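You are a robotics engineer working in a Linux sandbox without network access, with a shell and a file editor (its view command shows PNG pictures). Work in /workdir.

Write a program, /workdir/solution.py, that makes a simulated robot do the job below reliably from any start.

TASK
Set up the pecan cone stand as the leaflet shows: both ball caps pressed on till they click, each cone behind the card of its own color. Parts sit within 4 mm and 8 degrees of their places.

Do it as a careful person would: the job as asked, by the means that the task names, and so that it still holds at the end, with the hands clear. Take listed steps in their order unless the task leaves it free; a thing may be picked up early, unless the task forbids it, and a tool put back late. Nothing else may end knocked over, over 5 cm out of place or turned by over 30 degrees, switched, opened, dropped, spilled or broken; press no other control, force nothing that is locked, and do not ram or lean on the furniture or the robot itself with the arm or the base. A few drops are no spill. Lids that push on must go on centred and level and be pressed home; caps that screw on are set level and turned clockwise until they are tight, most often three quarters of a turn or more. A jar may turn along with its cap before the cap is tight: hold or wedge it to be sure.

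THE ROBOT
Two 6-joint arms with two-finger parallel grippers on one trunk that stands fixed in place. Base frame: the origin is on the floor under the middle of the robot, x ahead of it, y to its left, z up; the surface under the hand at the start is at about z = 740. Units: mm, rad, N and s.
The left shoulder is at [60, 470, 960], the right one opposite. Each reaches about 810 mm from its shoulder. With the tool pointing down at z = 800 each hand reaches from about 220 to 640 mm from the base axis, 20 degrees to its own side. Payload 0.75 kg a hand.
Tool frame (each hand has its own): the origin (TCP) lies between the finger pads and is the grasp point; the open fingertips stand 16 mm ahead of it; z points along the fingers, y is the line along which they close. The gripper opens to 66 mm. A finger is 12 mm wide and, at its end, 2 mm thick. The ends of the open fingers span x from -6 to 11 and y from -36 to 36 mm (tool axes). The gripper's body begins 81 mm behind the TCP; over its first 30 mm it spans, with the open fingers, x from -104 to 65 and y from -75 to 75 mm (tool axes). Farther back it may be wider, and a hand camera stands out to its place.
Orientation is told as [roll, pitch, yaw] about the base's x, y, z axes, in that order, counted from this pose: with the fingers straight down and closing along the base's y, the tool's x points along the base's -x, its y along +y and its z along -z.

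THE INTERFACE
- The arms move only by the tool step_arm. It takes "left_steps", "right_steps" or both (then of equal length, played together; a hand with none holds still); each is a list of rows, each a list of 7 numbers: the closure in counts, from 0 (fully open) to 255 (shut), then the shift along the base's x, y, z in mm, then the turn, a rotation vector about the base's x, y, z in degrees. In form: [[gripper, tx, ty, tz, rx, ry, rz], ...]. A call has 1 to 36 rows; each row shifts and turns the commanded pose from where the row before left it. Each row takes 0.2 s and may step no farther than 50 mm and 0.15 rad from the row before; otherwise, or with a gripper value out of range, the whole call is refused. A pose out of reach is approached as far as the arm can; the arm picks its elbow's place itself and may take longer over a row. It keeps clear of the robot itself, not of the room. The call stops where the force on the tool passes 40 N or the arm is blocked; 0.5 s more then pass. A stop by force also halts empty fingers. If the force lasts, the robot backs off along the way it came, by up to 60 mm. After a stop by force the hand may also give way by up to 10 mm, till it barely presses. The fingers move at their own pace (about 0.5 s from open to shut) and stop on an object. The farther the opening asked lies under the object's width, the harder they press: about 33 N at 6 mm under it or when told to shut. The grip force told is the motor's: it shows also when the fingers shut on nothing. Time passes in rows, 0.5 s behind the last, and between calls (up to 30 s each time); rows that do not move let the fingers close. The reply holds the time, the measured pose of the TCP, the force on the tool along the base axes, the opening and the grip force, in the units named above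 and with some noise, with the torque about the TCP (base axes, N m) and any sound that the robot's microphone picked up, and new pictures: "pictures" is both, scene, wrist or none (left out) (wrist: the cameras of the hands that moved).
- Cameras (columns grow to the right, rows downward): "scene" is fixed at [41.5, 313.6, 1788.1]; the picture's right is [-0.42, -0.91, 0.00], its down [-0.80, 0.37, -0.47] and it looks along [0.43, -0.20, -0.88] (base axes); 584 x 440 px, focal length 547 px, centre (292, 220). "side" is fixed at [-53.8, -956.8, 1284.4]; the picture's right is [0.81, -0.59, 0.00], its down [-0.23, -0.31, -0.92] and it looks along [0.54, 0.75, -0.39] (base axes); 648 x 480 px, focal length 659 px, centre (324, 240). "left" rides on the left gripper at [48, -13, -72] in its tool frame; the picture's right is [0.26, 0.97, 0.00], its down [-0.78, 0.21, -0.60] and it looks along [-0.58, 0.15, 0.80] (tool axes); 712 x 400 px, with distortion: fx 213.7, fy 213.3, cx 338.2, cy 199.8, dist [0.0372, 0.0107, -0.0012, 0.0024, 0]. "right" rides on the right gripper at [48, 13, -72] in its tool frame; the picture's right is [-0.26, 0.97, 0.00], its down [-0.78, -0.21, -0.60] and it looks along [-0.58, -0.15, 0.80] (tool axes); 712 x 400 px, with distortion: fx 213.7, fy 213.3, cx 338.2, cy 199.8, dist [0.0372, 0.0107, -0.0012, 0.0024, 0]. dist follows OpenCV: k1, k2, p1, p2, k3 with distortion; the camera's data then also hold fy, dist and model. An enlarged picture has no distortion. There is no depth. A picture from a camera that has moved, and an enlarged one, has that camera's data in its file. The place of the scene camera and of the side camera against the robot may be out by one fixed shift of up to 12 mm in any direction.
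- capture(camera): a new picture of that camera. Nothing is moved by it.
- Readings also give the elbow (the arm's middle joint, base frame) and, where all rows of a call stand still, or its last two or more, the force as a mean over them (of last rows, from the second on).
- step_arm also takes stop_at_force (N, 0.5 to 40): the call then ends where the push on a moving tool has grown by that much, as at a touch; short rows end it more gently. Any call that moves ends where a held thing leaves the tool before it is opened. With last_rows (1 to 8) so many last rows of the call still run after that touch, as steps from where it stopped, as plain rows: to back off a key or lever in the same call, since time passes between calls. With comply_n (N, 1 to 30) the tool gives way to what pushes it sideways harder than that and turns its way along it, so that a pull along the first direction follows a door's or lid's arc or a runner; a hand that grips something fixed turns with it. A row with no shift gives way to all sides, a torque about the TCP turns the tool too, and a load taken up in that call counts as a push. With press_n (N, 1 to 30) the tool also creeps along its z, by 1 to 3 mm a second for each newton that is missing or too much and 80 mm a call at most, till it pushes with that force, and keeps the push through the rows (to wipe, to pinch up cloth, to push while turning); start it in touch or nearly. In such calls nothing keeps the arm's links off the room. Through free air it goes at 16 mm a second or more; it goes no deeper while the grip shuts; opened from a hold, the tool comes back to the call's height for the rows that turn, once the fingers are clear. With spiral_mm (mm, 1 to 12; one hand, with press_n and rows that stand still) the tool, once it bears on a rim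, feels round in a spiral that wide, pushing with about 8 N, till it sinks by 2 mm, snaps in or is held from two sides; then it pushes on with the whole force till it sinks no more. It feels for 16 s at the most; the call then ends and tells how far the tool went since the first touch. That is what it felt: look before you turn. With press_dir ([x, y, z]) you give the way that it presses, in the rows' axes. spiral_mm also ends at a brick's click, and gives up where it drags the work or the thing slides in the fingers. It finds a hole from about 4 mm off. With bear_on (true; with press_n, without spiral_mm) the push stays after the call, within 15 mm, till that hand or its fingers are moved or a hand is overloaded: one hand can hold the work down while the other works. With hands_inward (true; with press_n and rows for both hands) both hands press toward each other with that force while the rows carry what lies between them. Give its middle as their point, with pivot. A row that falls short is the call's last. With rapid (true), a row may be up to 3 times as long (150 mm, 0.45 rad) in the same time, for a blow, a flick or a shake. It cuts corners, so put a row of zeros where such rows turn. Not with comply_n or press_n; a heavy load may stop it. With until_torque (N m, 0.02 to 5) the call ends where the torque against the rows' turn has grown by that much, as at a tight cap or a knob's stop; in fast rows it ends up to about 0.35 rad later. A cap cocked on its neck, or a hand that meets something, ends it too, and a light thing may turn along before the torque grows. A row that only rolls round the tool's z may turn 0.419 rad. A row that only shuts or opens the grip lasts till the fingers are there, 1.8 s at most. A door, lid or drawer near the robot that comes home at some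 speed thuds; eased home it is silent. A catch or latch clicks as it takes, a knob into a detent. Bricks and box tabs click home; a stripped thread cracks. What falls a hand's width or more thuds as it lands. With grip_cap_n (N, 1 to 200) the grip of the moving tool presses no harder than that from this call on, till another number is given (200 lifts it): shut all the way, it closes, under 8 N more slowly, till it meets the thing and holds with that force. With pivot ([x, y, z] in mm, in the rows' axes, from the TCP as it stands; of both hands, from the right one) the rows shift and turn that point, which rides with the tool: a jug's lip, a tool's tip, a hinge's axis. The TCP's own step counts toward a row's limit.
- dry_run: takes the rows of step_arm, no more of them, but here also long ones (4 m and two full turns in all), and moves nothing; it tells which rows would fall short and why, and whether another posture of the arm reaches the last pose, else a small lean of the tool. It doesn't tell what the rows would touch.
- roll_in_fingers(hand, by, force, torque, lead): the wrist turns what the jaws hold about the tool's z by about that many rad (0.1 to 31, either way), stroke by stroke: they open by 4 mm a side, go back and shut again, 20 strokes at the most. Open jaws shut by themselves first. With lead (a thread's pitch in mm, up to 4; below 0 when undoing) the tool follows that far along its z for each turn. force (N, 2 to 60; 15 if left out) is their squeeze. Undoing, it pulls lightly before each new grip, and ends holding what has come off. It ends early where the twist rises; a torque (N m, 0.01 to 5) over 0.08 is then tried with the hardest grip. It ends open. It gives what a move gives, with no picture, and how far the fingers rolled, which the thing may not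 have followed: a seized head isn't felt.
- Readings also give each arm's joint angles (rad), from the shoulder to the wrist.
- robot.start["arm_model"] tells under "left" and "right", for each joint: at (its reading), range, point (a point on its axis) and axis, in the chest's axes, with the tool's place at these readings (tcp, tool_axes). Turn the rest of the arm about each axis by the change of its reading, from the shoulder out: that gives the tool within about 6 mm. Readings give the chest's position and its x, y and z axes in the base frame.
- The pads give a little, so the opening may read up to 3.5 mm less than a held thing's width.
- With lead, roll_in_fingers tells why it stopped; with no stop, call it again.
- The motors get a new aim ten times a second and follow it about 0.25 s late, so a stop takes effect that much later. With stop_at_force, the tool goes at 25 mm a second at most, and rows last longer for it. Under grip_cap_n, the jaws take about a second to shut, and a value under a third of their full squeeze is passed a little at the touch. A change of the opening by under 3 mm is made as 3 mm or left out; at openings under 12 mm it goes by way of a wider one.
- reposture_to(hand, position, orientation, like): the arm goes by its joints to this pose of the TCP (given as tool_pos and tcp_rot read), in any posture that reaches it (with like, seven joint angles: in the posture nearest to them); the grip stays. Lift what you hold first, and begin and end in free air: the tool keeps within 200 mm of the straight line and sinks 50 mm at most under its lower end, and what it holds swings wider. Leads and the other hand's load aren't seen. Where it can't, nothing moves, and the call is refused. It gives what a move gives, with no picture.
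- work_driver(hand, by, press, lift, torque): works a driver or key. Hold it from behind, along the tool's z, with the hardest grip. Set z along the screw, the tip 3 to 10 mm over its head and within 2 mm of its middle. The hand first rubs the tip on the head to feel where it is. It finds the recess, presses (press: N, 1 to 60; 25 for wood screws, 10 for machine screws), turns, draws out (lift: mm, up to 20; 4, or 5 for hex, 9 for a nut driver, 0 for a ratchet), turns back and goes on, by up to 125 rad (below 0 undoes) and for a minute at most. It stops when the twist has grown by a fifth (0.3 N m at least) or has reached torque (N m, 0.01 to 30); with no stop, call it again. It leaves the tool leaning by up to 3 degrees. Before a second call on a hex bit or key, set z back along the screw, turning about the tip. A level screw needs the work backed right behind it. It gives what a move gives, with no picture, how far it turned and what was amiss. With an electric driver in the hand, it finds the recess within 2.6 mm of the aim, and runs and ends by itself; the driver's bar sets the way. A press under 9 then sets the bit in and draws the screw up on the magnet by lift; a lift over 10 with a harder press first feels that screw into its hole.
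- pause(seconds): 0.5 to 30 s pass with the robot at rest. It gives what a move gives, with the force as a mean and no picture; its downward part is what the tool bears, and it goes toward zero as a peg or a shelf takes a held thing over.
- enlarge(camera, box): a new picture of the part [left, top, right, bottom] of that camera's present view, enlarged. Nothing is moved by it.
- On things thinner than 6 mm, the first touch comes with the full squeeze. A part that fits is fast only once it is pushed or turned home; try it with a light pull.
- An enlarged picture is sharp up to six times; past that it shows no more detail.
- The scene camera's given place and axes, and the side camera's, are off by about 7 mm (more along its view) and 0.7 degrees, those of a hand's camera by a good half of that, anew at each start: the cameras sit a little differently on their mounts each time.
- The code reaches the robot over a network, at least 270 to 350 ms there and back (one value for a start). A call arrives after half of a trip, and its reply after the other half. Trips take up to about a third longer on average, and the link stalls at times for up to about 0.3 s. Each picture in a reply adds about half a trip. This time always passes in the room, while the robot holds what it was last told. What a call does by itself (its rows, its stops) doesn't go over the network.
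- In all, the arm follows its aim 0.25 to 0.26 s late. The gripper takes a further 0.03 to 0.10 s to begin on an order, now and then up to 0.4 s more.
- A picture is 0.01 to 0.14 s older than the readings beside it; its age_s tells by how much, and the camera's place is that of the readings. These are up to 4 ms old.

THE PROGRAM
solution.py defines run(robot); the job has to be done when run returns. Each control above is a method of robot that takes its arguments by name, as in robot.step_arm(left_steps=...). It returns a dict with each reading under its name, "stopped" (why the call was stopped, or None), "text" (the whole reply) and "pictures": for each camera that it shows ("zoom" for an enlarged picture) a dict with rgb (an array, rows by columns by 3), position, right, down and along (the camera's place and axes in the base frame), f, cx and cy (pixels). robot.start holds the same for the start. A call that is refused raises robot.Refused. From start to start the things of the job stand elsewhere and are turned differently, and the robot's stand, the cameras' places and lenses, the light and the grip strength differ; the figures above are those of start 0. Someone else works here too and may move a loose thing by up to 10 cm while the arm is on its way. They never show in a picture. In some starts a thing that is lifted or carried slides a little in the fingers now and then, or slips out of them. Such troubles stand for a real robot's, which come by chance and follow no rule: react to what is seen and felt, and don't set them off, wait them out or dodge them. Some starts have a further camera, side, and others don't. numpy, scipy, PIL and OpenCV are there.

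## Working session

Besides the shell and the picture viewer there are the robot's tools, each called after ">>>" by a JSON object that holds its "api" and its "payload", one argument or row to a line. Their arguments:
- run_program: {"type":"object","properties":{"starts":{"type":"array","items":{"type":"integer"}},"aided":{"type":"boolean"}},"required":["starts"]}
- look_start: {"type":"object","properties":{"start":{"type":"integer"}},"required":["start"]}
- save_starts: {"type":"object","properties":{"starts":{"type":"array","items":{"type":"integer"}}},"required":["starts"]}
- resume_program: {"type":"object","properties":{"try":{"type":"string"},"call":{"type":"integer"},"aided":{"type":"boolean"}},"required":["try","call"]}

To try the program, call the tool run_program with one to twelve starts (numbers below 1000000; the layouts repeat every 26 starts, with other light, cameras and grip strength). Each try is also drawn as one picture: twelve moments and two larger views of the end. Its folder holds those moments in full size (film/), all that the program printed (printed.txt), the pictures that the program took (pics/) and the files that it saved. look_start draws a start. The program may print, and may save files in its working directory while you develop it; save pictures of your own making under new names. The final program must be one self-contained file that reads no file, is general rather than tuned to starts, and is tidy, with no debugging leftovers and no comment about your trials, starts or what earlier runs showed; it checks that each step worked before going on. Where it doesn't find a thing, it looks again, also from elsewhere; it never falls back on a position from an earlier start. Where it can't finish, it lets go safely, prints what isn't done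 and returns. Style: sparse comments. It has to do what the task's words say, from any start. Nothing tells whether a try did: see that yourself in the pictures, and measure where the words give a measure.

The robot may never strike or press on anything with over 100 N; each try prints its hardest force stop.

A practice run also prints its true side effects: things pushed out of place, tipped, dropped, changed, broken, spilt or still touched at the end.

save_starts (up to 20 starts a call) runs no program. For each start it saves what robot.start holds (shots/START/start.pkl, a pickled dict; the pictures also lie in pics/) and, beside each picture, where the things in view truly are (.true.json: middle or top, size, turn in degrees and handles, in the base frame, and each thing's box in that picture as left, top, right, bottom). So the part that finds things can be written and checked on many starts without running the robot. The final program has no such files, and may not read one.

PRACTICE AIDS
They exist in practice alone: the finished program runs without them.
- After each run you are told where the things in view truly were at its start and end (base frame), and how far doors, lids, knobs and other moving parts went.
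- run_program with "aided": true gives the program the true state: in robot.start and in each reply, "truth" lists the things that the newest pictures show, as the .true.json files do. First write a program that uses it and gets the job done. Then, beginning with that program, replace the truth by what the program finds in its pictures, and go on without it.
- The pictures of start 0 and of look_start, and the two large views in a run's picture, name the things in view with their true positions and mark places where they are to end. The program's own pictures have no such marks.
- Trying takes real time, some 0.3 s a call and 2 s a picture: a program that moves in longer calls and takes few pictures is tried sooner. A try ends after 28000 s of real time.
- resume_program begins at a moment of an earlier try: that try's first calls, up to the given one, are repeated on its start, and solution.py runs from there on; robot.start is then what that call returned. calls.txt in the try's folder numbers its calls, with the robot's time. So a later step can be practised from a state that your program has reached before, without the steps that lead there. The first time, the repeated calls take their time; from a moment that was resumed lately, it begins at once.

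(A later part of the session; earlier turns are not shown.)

```bash
cd /workdir; cat dev/t6.py; cat dev/cfg.py; cat dev/mk.py; cat dev/ed.py; cat /tmp/lag.py /tmp/lag3.py; ls dev; ls runs | tail -12; nproc
```

```text
import hooks,os,traceback
from hooks import say
_run=run
def run(robot):
    robot=hooks.install(globals(),robot); hooks.trace(globals())
    cfg={}; exec(open('/workdir/dev/cfg.py').read(),cfg)
    for name in ('survey','bring_base','fill','inspect'):
        def wrapped(self,*a,f=getattr(Job,name),name=name):
            r=f(self,*a); hooks.checkpoint(self,a[0].name if a else name); return r
        setattr(Job,name,wrapped)
    init=Job.__init__
    def init2(self,robot):
        init(self,robot)
        if cfg.get('ONLY'):
            every=self.places; only=[p for p in every if any(w in p.name for w in cfg['ONLY'])]; fill=self.fill
            self.fill=lambda p: fill(p) if p in only else True
            self.inspect=lambda: True
    Job.__init__=init2
    try: _run(robot)
    except Exception: say(traceback.format_exc()); print('CRASH',traceback.format_exc()[-200:])
ONLY=()
"""mk.py [test file] : builds solution.py from src (+ a development tail)"""
import glob,sys
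src=''.join(open(f).read() for f in sorted(glob.glob('/workdir/src/[a-z]_*.py')))
if len(sys.argv)>1: src+='\n\nimport sys; sys.path.insert(0,"/workdir/dev")\n'+open(sys.argv[1]).read()
compile(src,'solution.py','exec'); open('/workdir/solution.py','w').write(src); print(len(src.splitlines()),'lines')
def sub(f,a,b,n=1):
    p=f if f.startswith('/') else '/workdir/src/'+f; s=open(p).read(); assert s.count(a)>=1,(f,a)
    if n==1: assert s.count(a)==1,(f,a,s.count(a))
    open(p,'w').write(s.replace(a,b))
def cut(f,a,b,new):
    """replaces from the text a up to (not including) the text b"""
    p=f if f.startswith('/') else '/workdir/src/'+f; s=open(p).read(); assert s.count(a)==1,(f,a,s.count(a)); i=s.index(a); j=s.index(b,i+1) if b else len(s)
    open(p,'w').write(s[:i]+new+s[j:])
import sys,glob,pickle; sys.path.insert(0,'/workdir/dev')
from lib import *; from logr import load
D=[]
for run in sys.argv[1:]:
    L=load(f'/workdir/runs/{run}/log.pkl'); aim={}; q={}
    rd=lambda r,h: pose(Rotation.from_euler('xyz',r[h+'_tcp_rot']).as_matrix()@DOWN,r[h+'_tool_pos'])
    for i,(n,kw,r) in enumerate(L):
        if n=='reposture_to': h=kw['hand']; aim[h]=pose(Rotation.from_euler('xyz',kw['orientation']).as_matrix()@DOWN,kw['position']); q[h]=inverse(SIDES[h],rd(r,h))
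        if n=='step_arm':
            h='left' if 'left_steps' in kw else 'right'; s=SIDES[h]
            if h not in aim: continue
            A=[inverse(s,aim[h])]
            for x in kw[h+'_steps']:
                aim[h]=pose(rot(rad(np.array(x[4:])))@aim[h][:3,:3],aim[h][:3,3]+x[1:4]); A.append(inverse(s,aim[h]))
            q1=inverse(s,rd(r,h)); A=np.array(A)
            if r['stopped']: aim[h]=rd(r,h)
            elif len(A)>5: D.append((run,h,i,q[h],q1,A,r[h+'_gripper_width'],kw[h+'_steps'][0][0]))
            q[h]=q1
pickle.dump(D,open('/tmp/lag.pkl','wb')); print(len(D))
import sys,pickle; sys.path.insert(0,'/workdir/dev')
from lib import *
D=pickle.load(open('/tmp/lag.pkl','rb'))
im=np.full((1000,1500,3),255,np.uint8)
for k,run in enumerate(sorted({d[0] for d in D})):
  for col_,h0 in enumerate(('left','right')):
    x0,y0=col_*750,k*250
    for v in (-15,-10,-5,0,5,10,15): cv2.line(im,(x0,y0+125-v*7),(x0+740,y0+125-v*7),(200,200,200) if v else (0,0,0))
    cv2.putText(im,f'{run} {h0} xyz=rgb',(x0+5,y0+14),0,.5,(0,0,0))
    for r,h,i,q0,q1,A,w,c in D:
        if r!=run or h!=h0: continue
        s=SIDES[h]; sag=(levers(s,q1)*SAG).sum(1)
        if norm(forward(s,q1)[:3,3]-forward(s,q0)[:3,3])<120: continue
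        way=np.clip((A[-1]-A[-4])/0.002,-1,1)
        e=forward(s,q1+sag+way*(FRICTION+FRICTION_GROWTH*abs(sag)))[:3,3]-forward(s,A[-1])[:3,3]
        for v,col in zip(e,((220,0,0),(0,170,0),(0,0,220))): cv2.circle(im,(int(x0+i*.6),int(y0+125-v*7)),2,col,-1)
cv2.imwrite('/tmp/m.png',im[...,::-1])
__pycache__
aims.py
basic.py
cal.pkl
cal.py
cfg.py
ckload.py
det.py
dimfit.py
dry.py
ed.py
fake.py
fing.py
hooks.py
j.py
kin.py
lib.py
logr.py
mk.py
mkscenes.py
mkscenes2.py
models0.py
off.py
replay.py
scenes.pkl
t1.py
t2.py
t3.py
t4.py
t5.py
t6.py
viz.py
023_start0
024_start0
025_start0
026_start0
027_start0
028_start0
029_start0
029_start27
030_start0
030_start27
030_start30
030_start37
2
```

```bash
cd /workdir; cat dev/hooks.py; cat dev/ckload.py dev/dry.py dev/fake.py dev/lib.py dev/replay.py; grep -v "descend\|^ " runs/030_start37/dev.txt | head -150
```

```text
"""development hooks: logging, overlays, checkpoints"""
import pickle,time,os,cv2,numpy as np
from logr import Log
from viz import draw,sheet
class Ctx: n=0; t0=time.time(); c0=time.process_time(); log=None
def wire(im,v,things,col,s=1):
    for t in things:
        for c in t.shape.corners:
            uv,d=v.project(c@t.T[:3,:3].T+t.T[:3,3])
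            if d.min()>3:
                h=cv2.convexHull(((uv+.5)*s-.5).astype(np.float32))[:,0]; cv2.polylines(im,[np.round(h*16).astype(np.int32)],True,col,1,cv2.LINE_AA,4)
def say(*a):
    with open('dev.txt','a') as f: print(f'[{Ctx.log.n if Ctx.log else 0}]',*a,file=f)
def install(G,robot):
    Ctx.log=robot=Log(robot); np.set_printoptions(precision=2,suppress=True,linewidth=200)
    Scene,Trace=G['Scene'],G['Trace']; fit=Scene.fit
    def fit2(self,views,focus):
        Ctx.n+=1; T0={t:t.T.copy() for t in focus}; t0=time.process_time()
        out=fit(self,views,focus); ims=[]
        for v in views:
            ims.append(draw([Trace(v,self.things,most=900)],1))
        os.makedirs('looks',exist_ok=True); sheet(ims,f'looks/{Ctx.n:03d}.jpg',len(ims))
        msg=[]
        for t,q in zip(focus,out):
            xi=G['untwist'](t.T@G['inv'](T0[t]),T0[t][:3,3]); msg.append(f'{t} {q:.2f} d{xi[:3].round(1)} {np.degrees(xi[3:]).round(1)}')
        say(f'look{Ctx.n}',','.join(f"{v.camera}{G['support']([Trace(v,self.things)]):.2f}" for v in views),' | '.join(msg),*[f'{n[0]}b{a.bias[:3].round(1)}{np.degrees(np.linalg.norm(a.bias[3:])):.2f}' for n,a in self.arms.items() if any(v.camera==n for v in views)],f'{time.process_time()-t0:.1f}s')
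        return out
    Scene.fit=fit2
    return robot

class P(pickle.Pickler):
    def persistent_id(s,o):
        G=Ctx.G
        if o is Ctx.log: return ('robot',)
        if isinstance(o,type) and G.get(o.__name__) is o and o.__module__==G['Thing'].__module__: return ('class',o.__name__)
        if isinstance(o,G['Shape']):
            for k,v in G['SHAPES'].items():
                if v is o: return ('shape',k)
class U(pickle.Unpickler):
    def persistent_load(s,p): return Ctx.log if p[0]=='robot' else Ctx.G[p[1]] if p[0]=='class' else Ctx.G['SHAPES'][p[1]]
def checkpoint(job,what=''):
    os.makedirs('ck',exist_ok=True); lenses=job.lenses
    for l in lenses.values():
        for a in ('rgb','smooth','distances','paints'): l.__dict__.pop(a,None)
    keep={k:job.__dict__.pop(k) for k in ('fill','inspect') if k in job.__dict__}
    with open(f'ck/{Ctx.log.n}.pkl','wb') as f: P(f).dump(job)
    job.__dict__.update(keep)
    r=Ctx.log.lastmove; np.save(f'ck/{Ctx.log.n}.npy',np.r_[r['left_tool_pos'],r['right_tool_pos'],r['left_tcp_rot'],r['right_tcp_rot'],r['time_s']/300])
    say('CHECKPOINT',what,f'wall {time.time()-Ctx.t0:.0f}s')
def restore(path=None):
    import glob
    if path is None:
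        r=Ctx.log.start; sig=np.r_[r['left_tool_pos'],r['right_tool_pos'],r['left_tcp_rot'],r['right_tcp_rot'],r['time_s']/300]
        d,path=min((np.linalg.norm(np.load(f)-sig),f[:-3]+'pkl') for f in glob.glob('/workdir/runs/*/ck/*.npy')); say('resume',path,d)
    Ctx.log.n=int(os.path.basename(path)[:-4])
    with open(path,'rb') as f: job=U(f).load()
    if '/022_' in path:
        for a in job.arms.values(): a.trail=np.zeros((2,6))
    G=Ctx.G
    job.__dict__.setdefault('setbacks',[])
    if not hasattr(job,'lost'):
        job.lost=[]; job.troubles=0
        for t in job.things: t.rests=G['RESTS'].get(t.kind,[(np.eye(4),360)])
        for a in job.arms.values(): a.least_width=0; a.snapped=False
    return job
def trace(G):
    """log the skills"""
    Ctx.G=G; Job,Arm=G['Job'],G['Arm']
    def wrap(cls,name,before=None,after=None):
        f=getattr(cls,name)
        def g(self,*a,**k):
            if before: say(name,before(self,*a,**k))
            r=f(self,*a,**k)
            if after: say(name,after(self,r,*a,**k))
            return r
        setattr(cls,name,g)
    lean=lambda T:f'{np.degrees(np.arccos(-T[2,2])):.0f}'
    wrap(Job,'grasp',lambda s,arm,t,h,*a:f'{arm.name} {t} at {t.T[:3,3].round(0)} lean {lean(t.T@h)}')
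    wrap(Job,'recover',lambda s:'...',lambda s,r:f'lost {[str(g[0]) for g in s.lost]}')
    wrap(Job,'review',None,lambda s,r,*a:f'{[(str(t),t.middle.round(0).tolist(),t in s.things) for t in r]}')
    wrap(G['Place'],'holds',None,lambda s,r,t,*a:f'{r} {s.name} off {(G["apply"](G["inv"](s.goal()),t.middle)-t.shape.middle).round(1)} tilt {np.degrees(G["tilt_of"](t.T)):.1f}')
    def tr(self,*a): say('TROUBLE',*a); Exception.__init__(self,*a)
    G['Trouble'].__init__=tr
    wrap(Job,'lay',lambda s,arm,T:f'{T[:3,3].round(0)}')
    wrap(Job,'put_up',lambda s,arm,p:f'{arm.name} {p.name}')
    wrap(Job,'slide',lambda s,t,way:f'{t} {len(way)} to {way[-1][:2,3].round(0)} {np.degrees(G["yaw_of"](way[-1])):.0f}')
    wrap(Arm,'set_fingers',None,lambda s,r,w,*a:f'{w} -> {s.width}')
    wrap(Arm,'push',None,lambda s,r,*f:f'{f} at {s.T[:3,3].round(1)} F {Ctx.log.last[s.name+"_contact_force"]} w {s.width} {"SNAP" if s.snapped else ""}')
    wrap(Arm,'move',None,lambda s,r,*p,**k:f'miss {s.miss(p[-1],[G["TIP"]])[0].round(1)} {np.degrees(G["rotvec"](p[-1][:3,:3]@s.T[:3,:3].T)).round(1)} z {s.T[2,3]:.1f} F {Ctx.log.last[s.name+"_contact_force"]}')
    wrap(Arm,'descend',None,lambda s,r,T,g:f'miss {s.miss(T,[G["TIP"]])[0].round(1)} {np.degrees(G["rotvec"](T[:3,:3]@s.T[:3,:3].T)).round(1)} z {s.T[2,3]:.1f} way {s.way.round(1)}')
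import sys; sys.path.insert(0,'/workdir/dev')
import hooks,numpy as np
np.set_printoptions(precision=2,suppress=True,linewidth=200)
def ck(G,run,n,robot=None):
    class L: pass
    hooks.Ctx.G=G; hooks.Ctx.log=robot or L()
    import pickle
    class U(hooks.U):
        def find_class(s,m,name): return G[name] if m.startswith('<') else super().find_class(m,name)
    with open(f'/workdir/runs/{run}/ck/{n}.pkl','rb') as f: job=U(f).load()
    job.__dict__.setdefault('setbacks',[])
    return job
"""dry.py layouts.. : the whole job on the kinematic fake"""
import sys,time,traceback; sys.path.insert(0,'/workdir/dev')
from lib import *; from off import *; from viz import sheet
import fake
class Dry(Job):
    def look(s,cameras,P,focus): s.pics+=len(cameras); return [1]*len(focus)
    def survey(s): return True
    def inspect(s): return True
    def snap(s,*a): s.pics+=1
    def fit(s,v,focus): return [1]*len(focus)
    def review(s,*a): return []
    def look_about(s): pass
    def recover(s): raise RuntimeError(traceback.format_exc())
    def shut_on(s,arm,thing,hold,grips):
        s.robot.stop[arm.name]=grips.width; super().shut_on(arm,thing,hold,grips)
    def note(s,m): s.log.append(m)
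    def grasp(s,arm,thing,hold,grips,*a):
        s.note(f'{arm.name[0].upper()}:{thing.kind}{deg(np.arccos(-(thing.T@hold)[2,2])):.0f}'); super().grasp(arm,thing,hold,grips,*a)
    def lay(s,arm,T): s.note(f'lay({T[0,3]:.0f},{T[1,3]:.0f},{T[2,3]-TABLE:.0f})'); super().lay(arm,T)
    def hand_over(s,*a): s.note('hand'); super().hand_over(*a)
    def swing(s,*a): s.note('swing'); super().swing(*a)
    def slide(s,thing,way):
        s.ims.append(top(s,f'{s.n} slide',[Thing(thing.kind,T=T) for T in way[1::2]])); super().slide(thing,way); s.note(f'slid({thing.T[0,3]:.0f},{thing.T[1,3]:.0f},{deg(yaw_of(thing.T)):.0f})')
    def put_up(s,arm,place):
        r=super().put_up(arm,place); s.note(f'>{deg(np.arccos(-arm.T[2,2])):.0f}'); return r
    def route(s,arm,goal,apart):
        r=super().route(arm,goal,apart)
        if r is None and apart<5:
            load=arm.held and (arm.held.shape,arm.grip); others=s.obstacles(arm.held)+s.other(arm).bodies
            for nm,q in (('from',arm.q),('to',goal)):
                print(nm,arm.name,q.round(2),forward(arm.side,q)[:3,3].round(0),[(o.kind,o.middle.round(0),round(x,1)) for o in others for x in [s.room(arm,q,arm.width,[o],25,load)] if x<20])
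        return r
def _push(s,*f): s.snapped=True
Arm.push=_push
_gw=grown_way
def grown_way(*a):
    t=time.time(); r=_gw(*a); c.note(f'[rrt {r and len(r)} {time.time()-t:.0f}s]'); return r
ims=[]
for n in map(int,sys.argv[1:]):
    t0=time.time(); c=scene(globals(),n,Dry); c.log=[]; c.ims=[]; c.n=n; c.pics=0
    try:
        for a in c.arms.values(): c.park(a)
        c.assemble(); res='ok'
    except Trouble as e: res='TROUBLE '+str(e)
    except Exception: res=traceback.format_exc()
    print(n,res,f'{time.time()-t0:.0f}s calls {c.robot.n} rows {c.robot.rows} pics {c.pics}\n  ',' '.join(c.log),flush=True); ims+=c.ims+[top(c,f'{n} end')]
sheet(ims,f'/tmp/dry{sys.argv[1]}.png',4)
"""a robot without physics or pictures, for trying the planner"""
import pickle,numpy as np
class Fake:
    class Refused(Exception): pass
    def __init__(s,G,start):
        s.G=G; s.start=pickle.load(open(f'/workdir/shots/{start}/start.pkl','rb')); s.r={k:v for k,v in s.start.items() if k!='pictures'}; s.aim={}; s.q={}; s.rows=0; s.n=0; s.stop={'left':0,'right':0}
        s.r.update(stopped=None,text='heard: snap')
    def put(s,h):
        G=s.G; side=G['SIDES'][h]; q=G['inverse'](side,s.aim[h]); q0=s.q.get(h,q); a=q
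        for _ in range(3):
            sag=(G['levers'](side,q)*G['SAG']).sum(1); F=G['FRICTION']+G['FRICTION_GROWTH']*abs(sag); q=np.clip(q0,a-sag-F,a-sag+F)
        s.q[h]=q; T=G['forward'](side,q)
        s.r[h+'_tool_pos']=T[:3,3].copy(); s.r[h+'_tcp_rot']=G['Rotation'].from_matrix(T[:3,:3]@G['DOWN']).as_euler('xyz'); s.n+=1
        return dict(s.r)
    def reposture_to(s,hand,position,orientation):
        G=s.G; s.aim[hand]=G['pose'](G['Rotation'].from_euler('xyz',orientation).as_matrix()@G['DOWN'],position); return s.put(hand)
    def step_arm(s,left_steps=None,right_steps=None,**kw):
        G=s.G; h='left' if left_steps else 'right'
        if h not in s.aim: s.reposture_to(h,s.r[h+'_tool_pos'],s.r[h+'_tcp_rot'])
        for x in left_steps or right_steps:
            T=s.aim[h]; s.aim[h]=G['pose'](G['rot'](np.radians(x[4:]))@T[:3,:3],T[:3,3]+x[1:4]); s.rows+=1; s.r[h+'_gripper_width']=66-x[0]*.2588 if x[0]<255 else s.stop[h]; s.put(h); s.n-=1
        return s.put(h)
import glob,os
_src=''.join(open(f).read() for f in sorted(glob.glob('/workdir/src/[a-z]_*.py')))
os.makedirs('/tmp/libsrc',exist_ok=True); _p=f'/tmp/libsrc/s{os.getpid()}.py'; open(_p,'w').write(_src)
exec(compile(_src,_p,'exec'))
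np.set_printoptions(precision=2,suppress=True,linewidth=200)
"""feeds a logged try back to the program"""
from logr import load,pic
class Replay:
    class Refused(Exception): pass
    def __init__(s,run,first=0):
        s.L=load(f'/workdir/runs/{run}/log.pkl'); s.start=s.get(0); s.n=first; s.i=first
    def get(s,i):
        r=dict(s.L[i][2]); r['pictures']={k:pic(p) for k,p in r['pictures'].items()}; return r
    def __getattr__(s,name):
        def call(**kw):
            s.i+=1; s.n+=1
            if s.i>=len(s.L) or s.L[s.i][0]!=name: raise StopIteration(f'call {s.i} {name}')
            s.last=s.get(s.i); return s.last
        return call
[44] CHECKPOINT survey wall 203s
[44] grasp left shelf at [379.  57. 740.] lean 10
[45] set_fingers 66 -> 65.9
[47] look1 left0.93 shelf 0.92 d[ 0. -0.  0.] [ 0.   0.  -0.1] lb[ 0.1 -0.  -0.6]0.44 0.2s
[49] review []
[51] move miss [ 0.2 -0.7 -0.3] [ 0.1  0.1 -0. ] z 758.8 F [0.2, -1.2, 3.8]
[52] set_fingers 0 -> 53.3
[53] move miss [ 2.  -1.4  3.2] [-0.3  0.  -0. ] z 768.1 F [6.7, -7.8, -6.5]
[54] move miss [0.1 0.7 0.5] [0. 0. 0.] z 787.6 F [1.4, -0.1, -6.6]
[54] lay [276. 330. 740.]
[59] look2 left0.79,scene0.96,side0.94 shelf 0.83 d[ 1.6 -0.6  1.2] [ 0.2 -0.   0.1] lb[ 2.1 -0.4  0.6]0.30 0.6s
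[61] move miss [ 1.8 -0.9 -1.8] [-0.3 -0.1  0.1] z 757.9 F [-7.4, 4.0, 17.7]
[62] set_fingers 66 -> 65.9
[63] move miss [ 0.9 -1.7  1. ] [-0.4 -0.3 -0.2] z 787.3 F [0.2, -0.2, -7.7]
[64] look3 left0.91 shelf 0.87 d[-0.3  1.   0. ] [ 0.   0.  -0.2] lb[ 2.  -0.4  0.5]0.53 0.2s
[64] CHECKPOINT bring_base wall 269s
[64] grasp left shelf at [290.  34. 740.] lean 10
[65] set_fingers 66 -> 65.9
[67] look4 left0.92 shelf 0.91 d[-0.1 -0.5  0. ] [0. 0. 0.] lb[ 1.1  0.4 -1.2]0.43 0.4s
[69] review []
[72] move miss [ 0.8 -1.5 -0.2] [-0.3 -0.1  0.1] z 760.0 F [-3.0, 6.3, 3.7]
[73] set_fingers 0 -> 53.3
[74] move miss [ 0.9 -1.6  2. ] [-0.6 -0.2 -0. ] z 770.9 F [0.4, 0.2, -7.5]
[75] move miss [ 1.1 -1.6  1.7] [-0.6 -0.  -0.1] z 789.2 F [1.0, -0.4, -6.4]
[75] lay [287. 331. 750.]
[80] look5 left0.84,scene0.97,side0.87 shelf 0.87 d[ 1.4 -0.4  0.5] [ 0.  -0.2  0.1] lb[ 1.  -0.5 -0.2]0.48 0.6s
[82] move miss [ 0.1  0.5 -1.8] [ 0.1 -0.1 -0.1] z 768.9 F [-0.5, -0.9, 14.4]
[83] set_fingers 66 -> 65.9
[84] move miss [-0.2  1.  -0.8] [0.1 0.1 0.3] z 799.8 F [-0.7, 0.2, -6.6]
[85] look6 left0.92 shelf 0.88 d[ 1.2 -0.8  0. ] [0.  0.  0.1] lb[ 1.  -0.3  0.5]0.17 0.1s
[85] CHECKPOINT bring_base wall 314s
[85] slide base 17 to [395.  36.] -28
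[85] grasp left base at [575.  21. 740.] lean 30
[86] set_fingers 17.5 -> 18.1
[89] look7 left0.92 base 0.91 d[-0.1  0.4  0. ] [0. 0. 0.] lb[0.7 0.6 0.4]0.46 0.2s
[91] review []
[96] move miss [ 0.7  0.7 -1.8] [ 0.1 -0.3 -0.1] z 766.4 F [-8.3, 7.7, 7.3]
[97] set_fingers 0 -> 10.4
[98] move miss [-0.4  1.4 -0.5] [-0.3  0.5  1.4] z 766.9 F [7.0, -6.9, -8.2]
[100] look8 left0.85,scene0.96 base 0.93 d[ 0.5 -1.4  0. ] [ 0.   0.  -0.4] lb[ 1.3  0.6 -0.2]0.37 0.4s
[101] move miss [ 0.7  0.9 -0.8] [-0.6  0.5  1.5] z 766.9 F [-5.2, 9.1, 5.2]
[103] look9 left0.87,scene0.95 base 0.95 d[ 0.2 -0.7  0. ] [ 0.   0.  -0.9] lb[ 1.1  0.6 -1. ]0.45 0.6s
[104] move miss [-0.4  0.5 -1.5] [-0.6  0.3  1.2] z 767.1 F [-8.0, 16.2, 4.0]
[106] look10 left0.85,scene0.96 base 0.96 d[-1.   0.6  0. ] [ 0.   0.  -0.2] lb[ 0.1  1.2 -1.8]0.40 0.3s
[107] move miss [-0.3  0.2 -0.3] [-0.2  0.1  0. ] z 766.3 F [-1.9, 3.6, 4.2]
[108] set_fingers 17.5 -> 17.4
[109] move miss [-1.5  1.6 -3.9] [ 0.1  0.3 -0. ] z 805.1 F [10.5, -20.0, -4.8]
[111] look11 left0.88,scene0.96 base 0.93 d[-0.6 -0.1 -0. ] [-0. -0.  0.] lb[-0.7  0.4 -1.6]0.54 0.4s
[111] CHECKPOINT bring_base wall 377s
[111] slide base 9 to [396.  22.] -18
[111] grasp left base at [501.  67. 741.] lean 0
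[112] set_fingers 17.5 -> 17.4
[114] look12 left0.95 base 0.96 d[-0.2  0.1  0. ] [-0. -0. -0.] lb[-0.5 -0.1  1.6]0.32 0.2s
[116] review []
[119] move miss [ 0.9  0.6 -0.5] [-0.1 -0.2 -0.1] z 766.6 F [2.2, -0.9, 3.9]
[120] set_fingers 0 -> 10.4
[121] move miss [-0.5  1.3 -1.3] [0.2 0.1 1.3] z 766.8 F [5.7, -4.8, -7.0]
[123] look13 left0.93,scene0.96 base 0.98 d[-0.6 -1.1  0. ] [ 0.   0.  -0.2] lb[0.4 0.2 0.7]0.47 0.6s
[124] move miss [-1.8 -0.3 -0.6] [-0.  -0.1  0.8] z 766.5 F [-4.2, 6.6, 2.1]
[126] look14 left0.92,scene0.95 base 0.97 d[ 0.5 -0.3  0. ] [0.  0.  0.1] lb[ 0.2 -0.1  0.3]0.20 0.5s
[127] move miss [-2.6 -0.2 -0.7] [-0.  -0.1  0.4] z 767.1 F [-4.0, 8.5, 2.4]
[129] look15 left0.95,scene0.96 base 0.96 d[0.5 0.4 0. ] [0.  0.  0.3] lb[ 0.1 -0.1 -0.3]0.27 0.4s
[130] move miss [0.5 0.6 0.2] [-0. -0. -0.] z 766.7 F [-2.4, 3.3, 0.6]
[131] set_fingers 17.5 -> 17.0
[132] move miss [-0.8  1.5 -0.9] [ 0.  -0.2  0. ] z 802.7 F [0.7, -0.5, -6.4]
[134] look16 left0.95,scene0.96 base 0.97 d[ 0.6 -0.   0. ] [-0.  -0.   0.2] lb[ 0.   0.3 -0.1]0.29 0.5s
[134] CHECKPOINT bring_base wall 434s
[134] CHECKPOINT bring_base wall 443s
[134] grasp right board at [ 474. -198.  746.] lean 10
[135] set_fingers 22 -> 21.8
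[137] look17 right0.86 board 0.92 d[0.2 0.1 0. ] [0.  0.  0.1] rb[0.5 0.1 0.5]0.10 0.3s
[139] review []
[141] move miss [-0.2 -0.3 -0.8] [ 0.  -0.1 -0.3] z 829.2 F [-0.6, -0.1, 3.1]
[142] set_fingers 0 -> 9.2
[143] move miss [ 0.6 -0.6  0.4] [ 0.3 -0.1 -0.2] z 841.5 F [3.9, 2.7, -5.9]
[144] move miss [1.1 1.1 2.8] [ 0.1 -0.2  0.1] z 878.7 F [1.3, 1.2, -6.1]
[144] put_up right left end board
[149] look18 right0.83,scene0.93,side0.91 board 0.88 d[ 0.5  0.4 -1. ] [0.1 0.1 0. ] | base 0.89 d[-0.1  0.3  0. ] [ 0.  -0.  -0.1] rb[ 0.8  0.3 -1.2]0.16 0.7s
[153] look19 right0.75,scene0.92,side0.90 board 0.88 d[ 0.  -0.1 -0.3] [ 0. -0.  0.] | base 0.83 d[ 0.2 -0.1 -0. ] [ 0. -0. -0.] rb[ 0.7  0.1 -1.5]0.18 0.7s
[158] move miss [ 0.9 -0.6 -1.1] [-0.2  0.   0. ] z 833.9 F [-0.1, 0.0, 3.1]
[159] move miss [ 0.6 -0.9 -2.3] [-0.2 -0.   0. ] z 829.1 F [1.2, 1.1, 4.5]
[160] push (4, 4, 4, 0, 0) at [296.3  75.2 829. ] F [-4.3, -12.0, 1.1] w 9.2 
[163] look20 right0.81,scene0.89,side0.92 board 0.91 d[ 0.1  0.7 -0. ] [ 0.3 -0.1  0. ] | base 0.84 d[-0.1 -0.2  0. ] [-0.   0.   0.1] rb[ 0.8  0.3 -1.5]0.20 0.7s
[163] holds True left end board off [-0.5  0.5  0.1] tilt 0.4
[164] set_fingers 22 -> 22.6
[165] move miss [-0.5  0.   1.2] [ 0.2 -0.1 -0. ] z 877.3 F [1.1, 3.2, -5.8]
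[168] look21 right0.83,scene0.86,side0.92 board 0.92 d[ 0.1 -0.7 -0.2] [-0.3  0.1 -0.1] rb[ 0.6  0.5 -1.2]0.17 0.8s
[168] holds True left end board off [-0.3  0.4 -0.1] tilt 0.2
[168] CHECKPOINT left end board wall 515s
[168] grasp right board at [ 474. -148.  746.] lean 30
[169] set_fingers 22 -> 22.6
[171] look22 right0.81 board 0.92 d[-0.4  0.3  0. ] [ 0.   0.  -0.1] rb[ 0.1 -0.1  0.5]0.09 0.3s
[173] review []
[176] move miss [0.8 0.5 0.5] [-0.1  0.1 -0.1] z 823.6 F [-1.3, -2.2, 1.7]
[177] set_fingers 0 -> 9.2
[178] move miss [-0.9 -0.7  0.4] [ 0.3  0.  -0. ] z 834.5 F [0.0, 1.5, -6.7]
[179] move miss [-0.3 -0.   1. ] [0.  0.1 0.3] z 873.5 F [1.0, 1.1, -7.3]
[179] put_up right right end board
[184] look23 right0.90,scene0.90,side0.84 board 0.81 d[ 0.5 -1.9 -0.2] [-1.4  0.   0.3] | base 0.92 d[ 0.3 -0.1 -0. ] [-0.  -0.   0.1] rb[0.7 1.1 0.4]0.23 0.9s
[188] look24 right0.85,scene0.92,side0.86 board 0.80 d[-0.1 -0.2 -0.6] [-0.1 -0.1 -0. ] | base 0.93 d[-0.  0.  0.] [-0. -0.  0.] rb[ 0.5  1.2 -0. ]0.16 1.8s
[190] move miss [ 0.1 -0.  -2.2] [-0.1  0.2  0. ] z 830.0 F [1.2, 1.0, 2.8]
[191] move miss [-0.7 -1.5 -6.2] [-0.5  0.4 -0.3] z 827.9 F [-7.0, -6.7, 5.0]
[192] push (4, 4, 4, 0, 0) at [507.5  -3.8 827.4] F [-7.0, -6.1, 2.3] w 9.2 
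[193] push (7, 7, 7, 0, 0) at [507.1  -5.2 824.1] F [-10.1, -9.2, 0.4] w 9.2 
[196] look25 right0.85,scene0.93,side0.84 board 0.85 d[0.2 1.8 1.8] [ 1.1 -0.1  0.1] | base 0.87 d[0.8 0.9 0. ] [ 0.  -0.   0.4] rb[0.4 1.1 0.1]0.25 1.1s
[196] holds True right end board off [ 0.6 -1.6  2.4] tilt 1.1
[197] set_fingers 22 -> 22.6
[198] move miss [-1.1 -1.6 -0.8] [-0.5  0.3 -0. ] z 875.1 F [2.0, 1.5, -6.1]
[201] look26 right0.87,scene0.95,side0.87 board 0.90 d[-0.4  0.1 -2.4] [-1.3 -0.1  0. ] rb[0.2 1.5 0.1]0.23 0.9s
[201] holds True right end board off [-0.4 -0.   0. ] tilt 0.2
[201] CHECKPOINT right end board wall 575s
[201] grasp left shelf at [288. 329. 750.] lean 10
[202] set_fingers 66 -> 65.9
[204] look27 left0.88 shelf 0.90 d[-0.2  0.4  0. ] [ 0.  0. -0.] lb[ 1.4 -0.2  0.7]0.24 0.3s
[206] review []
[208] move miss [ 2.7 -1.2  0.4] [-0.2 -0.6 -0.1] z 768.1 F [-4.0, 2.1, 3.7]
[209] set_fingers 0 -> 53.3
[210] move miss [0.6 0.3 0.5] [-0.3  0.1 -0. ] z 780.5 F [0.4, -1.1, -7.0]
[211] move miss [ 1.4 -0.4  0.2] [-0.1 -0.  -0.1] z 800.2 F [0.3, 1.1, -7.7]
[211] put_up left front shelf
[218] look28 left0.85,scene0.87,side0.90 shelf 0.83 d[ 0.3  0.1 -1.5] [ 1.1 -0.3 -0.1] | base 0.92 d[-0.2 -0.4  0. ] [ 0. -0. -0.] lb[-0.  -0.5 -1.6]0.51 0.8s
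[222] look29 left0.84,scene0.88,side0.92 shelf 0.83 d[-0.4  0.3 -0.3] [0.1 0.  0.1] | base 0.92 d[0.1 0.  0. ] [-0.  0. -0.] lb[-0.4 -0.3 -1.8]0.52 0.9s
[225] move miss [ 0.4  0.5 -0.2] [-0.  -0.1  0.1] z 862.1 F [0.8, -1.3, 2.8]
[226] move miss [ 0.1  1.4 -1.5] [ 0.2 -0.1 -0.1] z 845.4 F [3.8, -5.0, 8.0]
[227] push (4, 4, 4, 0, 0) at [386.5   1.  845.4] F [3.4, -4.6, 7.2] w 53.3 
[230] look30 left0.83,scene0.86,side0.89 shelf 0.82 d[0.3 0.1 0.4] [ 0. -0.  0.] | base 0.90 d[0.2 0.  0. ] [ 0.  0. -0.] lb[-0.1 -0.2 -1.4]0.54 0.7s
[230] holds True front shelf off [ 0.8 -0.8  0.5] tilt 0.4
[231] set_fingers 66 -> 65.9
[232] move miss [-0.4  0.1 -1.2] [ 0.2  0.1 -0.1] z 875.8 F [1.3, -2.4, -5.7]
[235] look31 left0.83,scene0.85,side0.89 shelf 0.78 d[-0.7  0.4 -0.2] [ 0.5 -0.2  0. ] lb[-0.4 -0.3 -1.3]0.49 1.8s
[235] holds True front shelf off [ 0.6 -0.7  0.4] tilt 0.2
[235] CHECKPOINT front shelf wall 647s
[235] grasp left shelf at [276. 331. 740.] lean 10
[236] set_fingers 66 -> 65.9
[238] look32 left0.86 shelf 0.86 d[-0.2  0.6  0. ] [ 0.   0.  -0.3] lb[2.1 0.1 0.5]0.11 0.3s
[240] review []
[242] move miss [ 2.4 -1.1 -0.3] [-0.4 -0.5  0.1] z 758.8 F [-3.2, 1.8, 3.3]
[243] set_fingers 0 -> 53.3
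[244] move miss [-0.  -0.3 -0.6] [-0.3  0.  -0.1] z 772.0 F [2.8, -2.8, -7.2]
[245] move miss [ 2.2 -1.9 -0. ] [-0.3 -0.4  0.2] z 792.0 F [-0.1, -0.1, -7.4]
[245] put_up left back shelf
[249] look33 left0.77,scene0.87,side0.89 shelf 0.79 d[-0.1 -0.1 -1.3] [ 0.8 -0.6  0.1] | base 0.87 d[-0.1 -0.2 -0. ] [-0.  0. -0.] lb[-0.5 -0.7 -1.4]0.41 2.8s
[253] look34 left0.77,scene0.87,side0.89 shelf 0.79 d[-0.   0.6 -0.2] [0.1 0.1 0. ] | base 0.86 d[0.  0.3 0. ] [0. 0. 0.] lb[-0.4 -0.1 -1.4]0.38 3.0s
[255] move miss [ 0.8  0.3 -0.1] [-0.  -0.2 -0. ] z 890.8 F [-0.9, 0.8, 2.4]
[256] move miss [ 0.6  1.  -2. ] [ 0.2 -0.1 -0. ] z 874.7 F [0.0, -1.6, 4.4]
[257] push (4, 4, 4, 0, 0) at [407.   70.8 874.5] F [-1.4, 1.9, 4.9] w 53.3 
[260] look35 left0.86,scene0.84,side0.87 shelf 0.84 d[ 0.5 -0.3  0.5] [-0.1 -0.2 -0. ] | base 0.85 d[-0.1 -0.1  0. ] [0. 0. 0.] lb[ 0.  -0.2 -1.2]0.43 1.1s
[260] holds True back shelf off [ 0.5 -0.8  0.4] tilt 0.2
[261] set_fingers 66 -> 65.9
[262] move miss [-1.4  0.8 -1.2] [-0.1  0.  -0.2] z 905.6 F [1.5, -2.1, -5.8]
```

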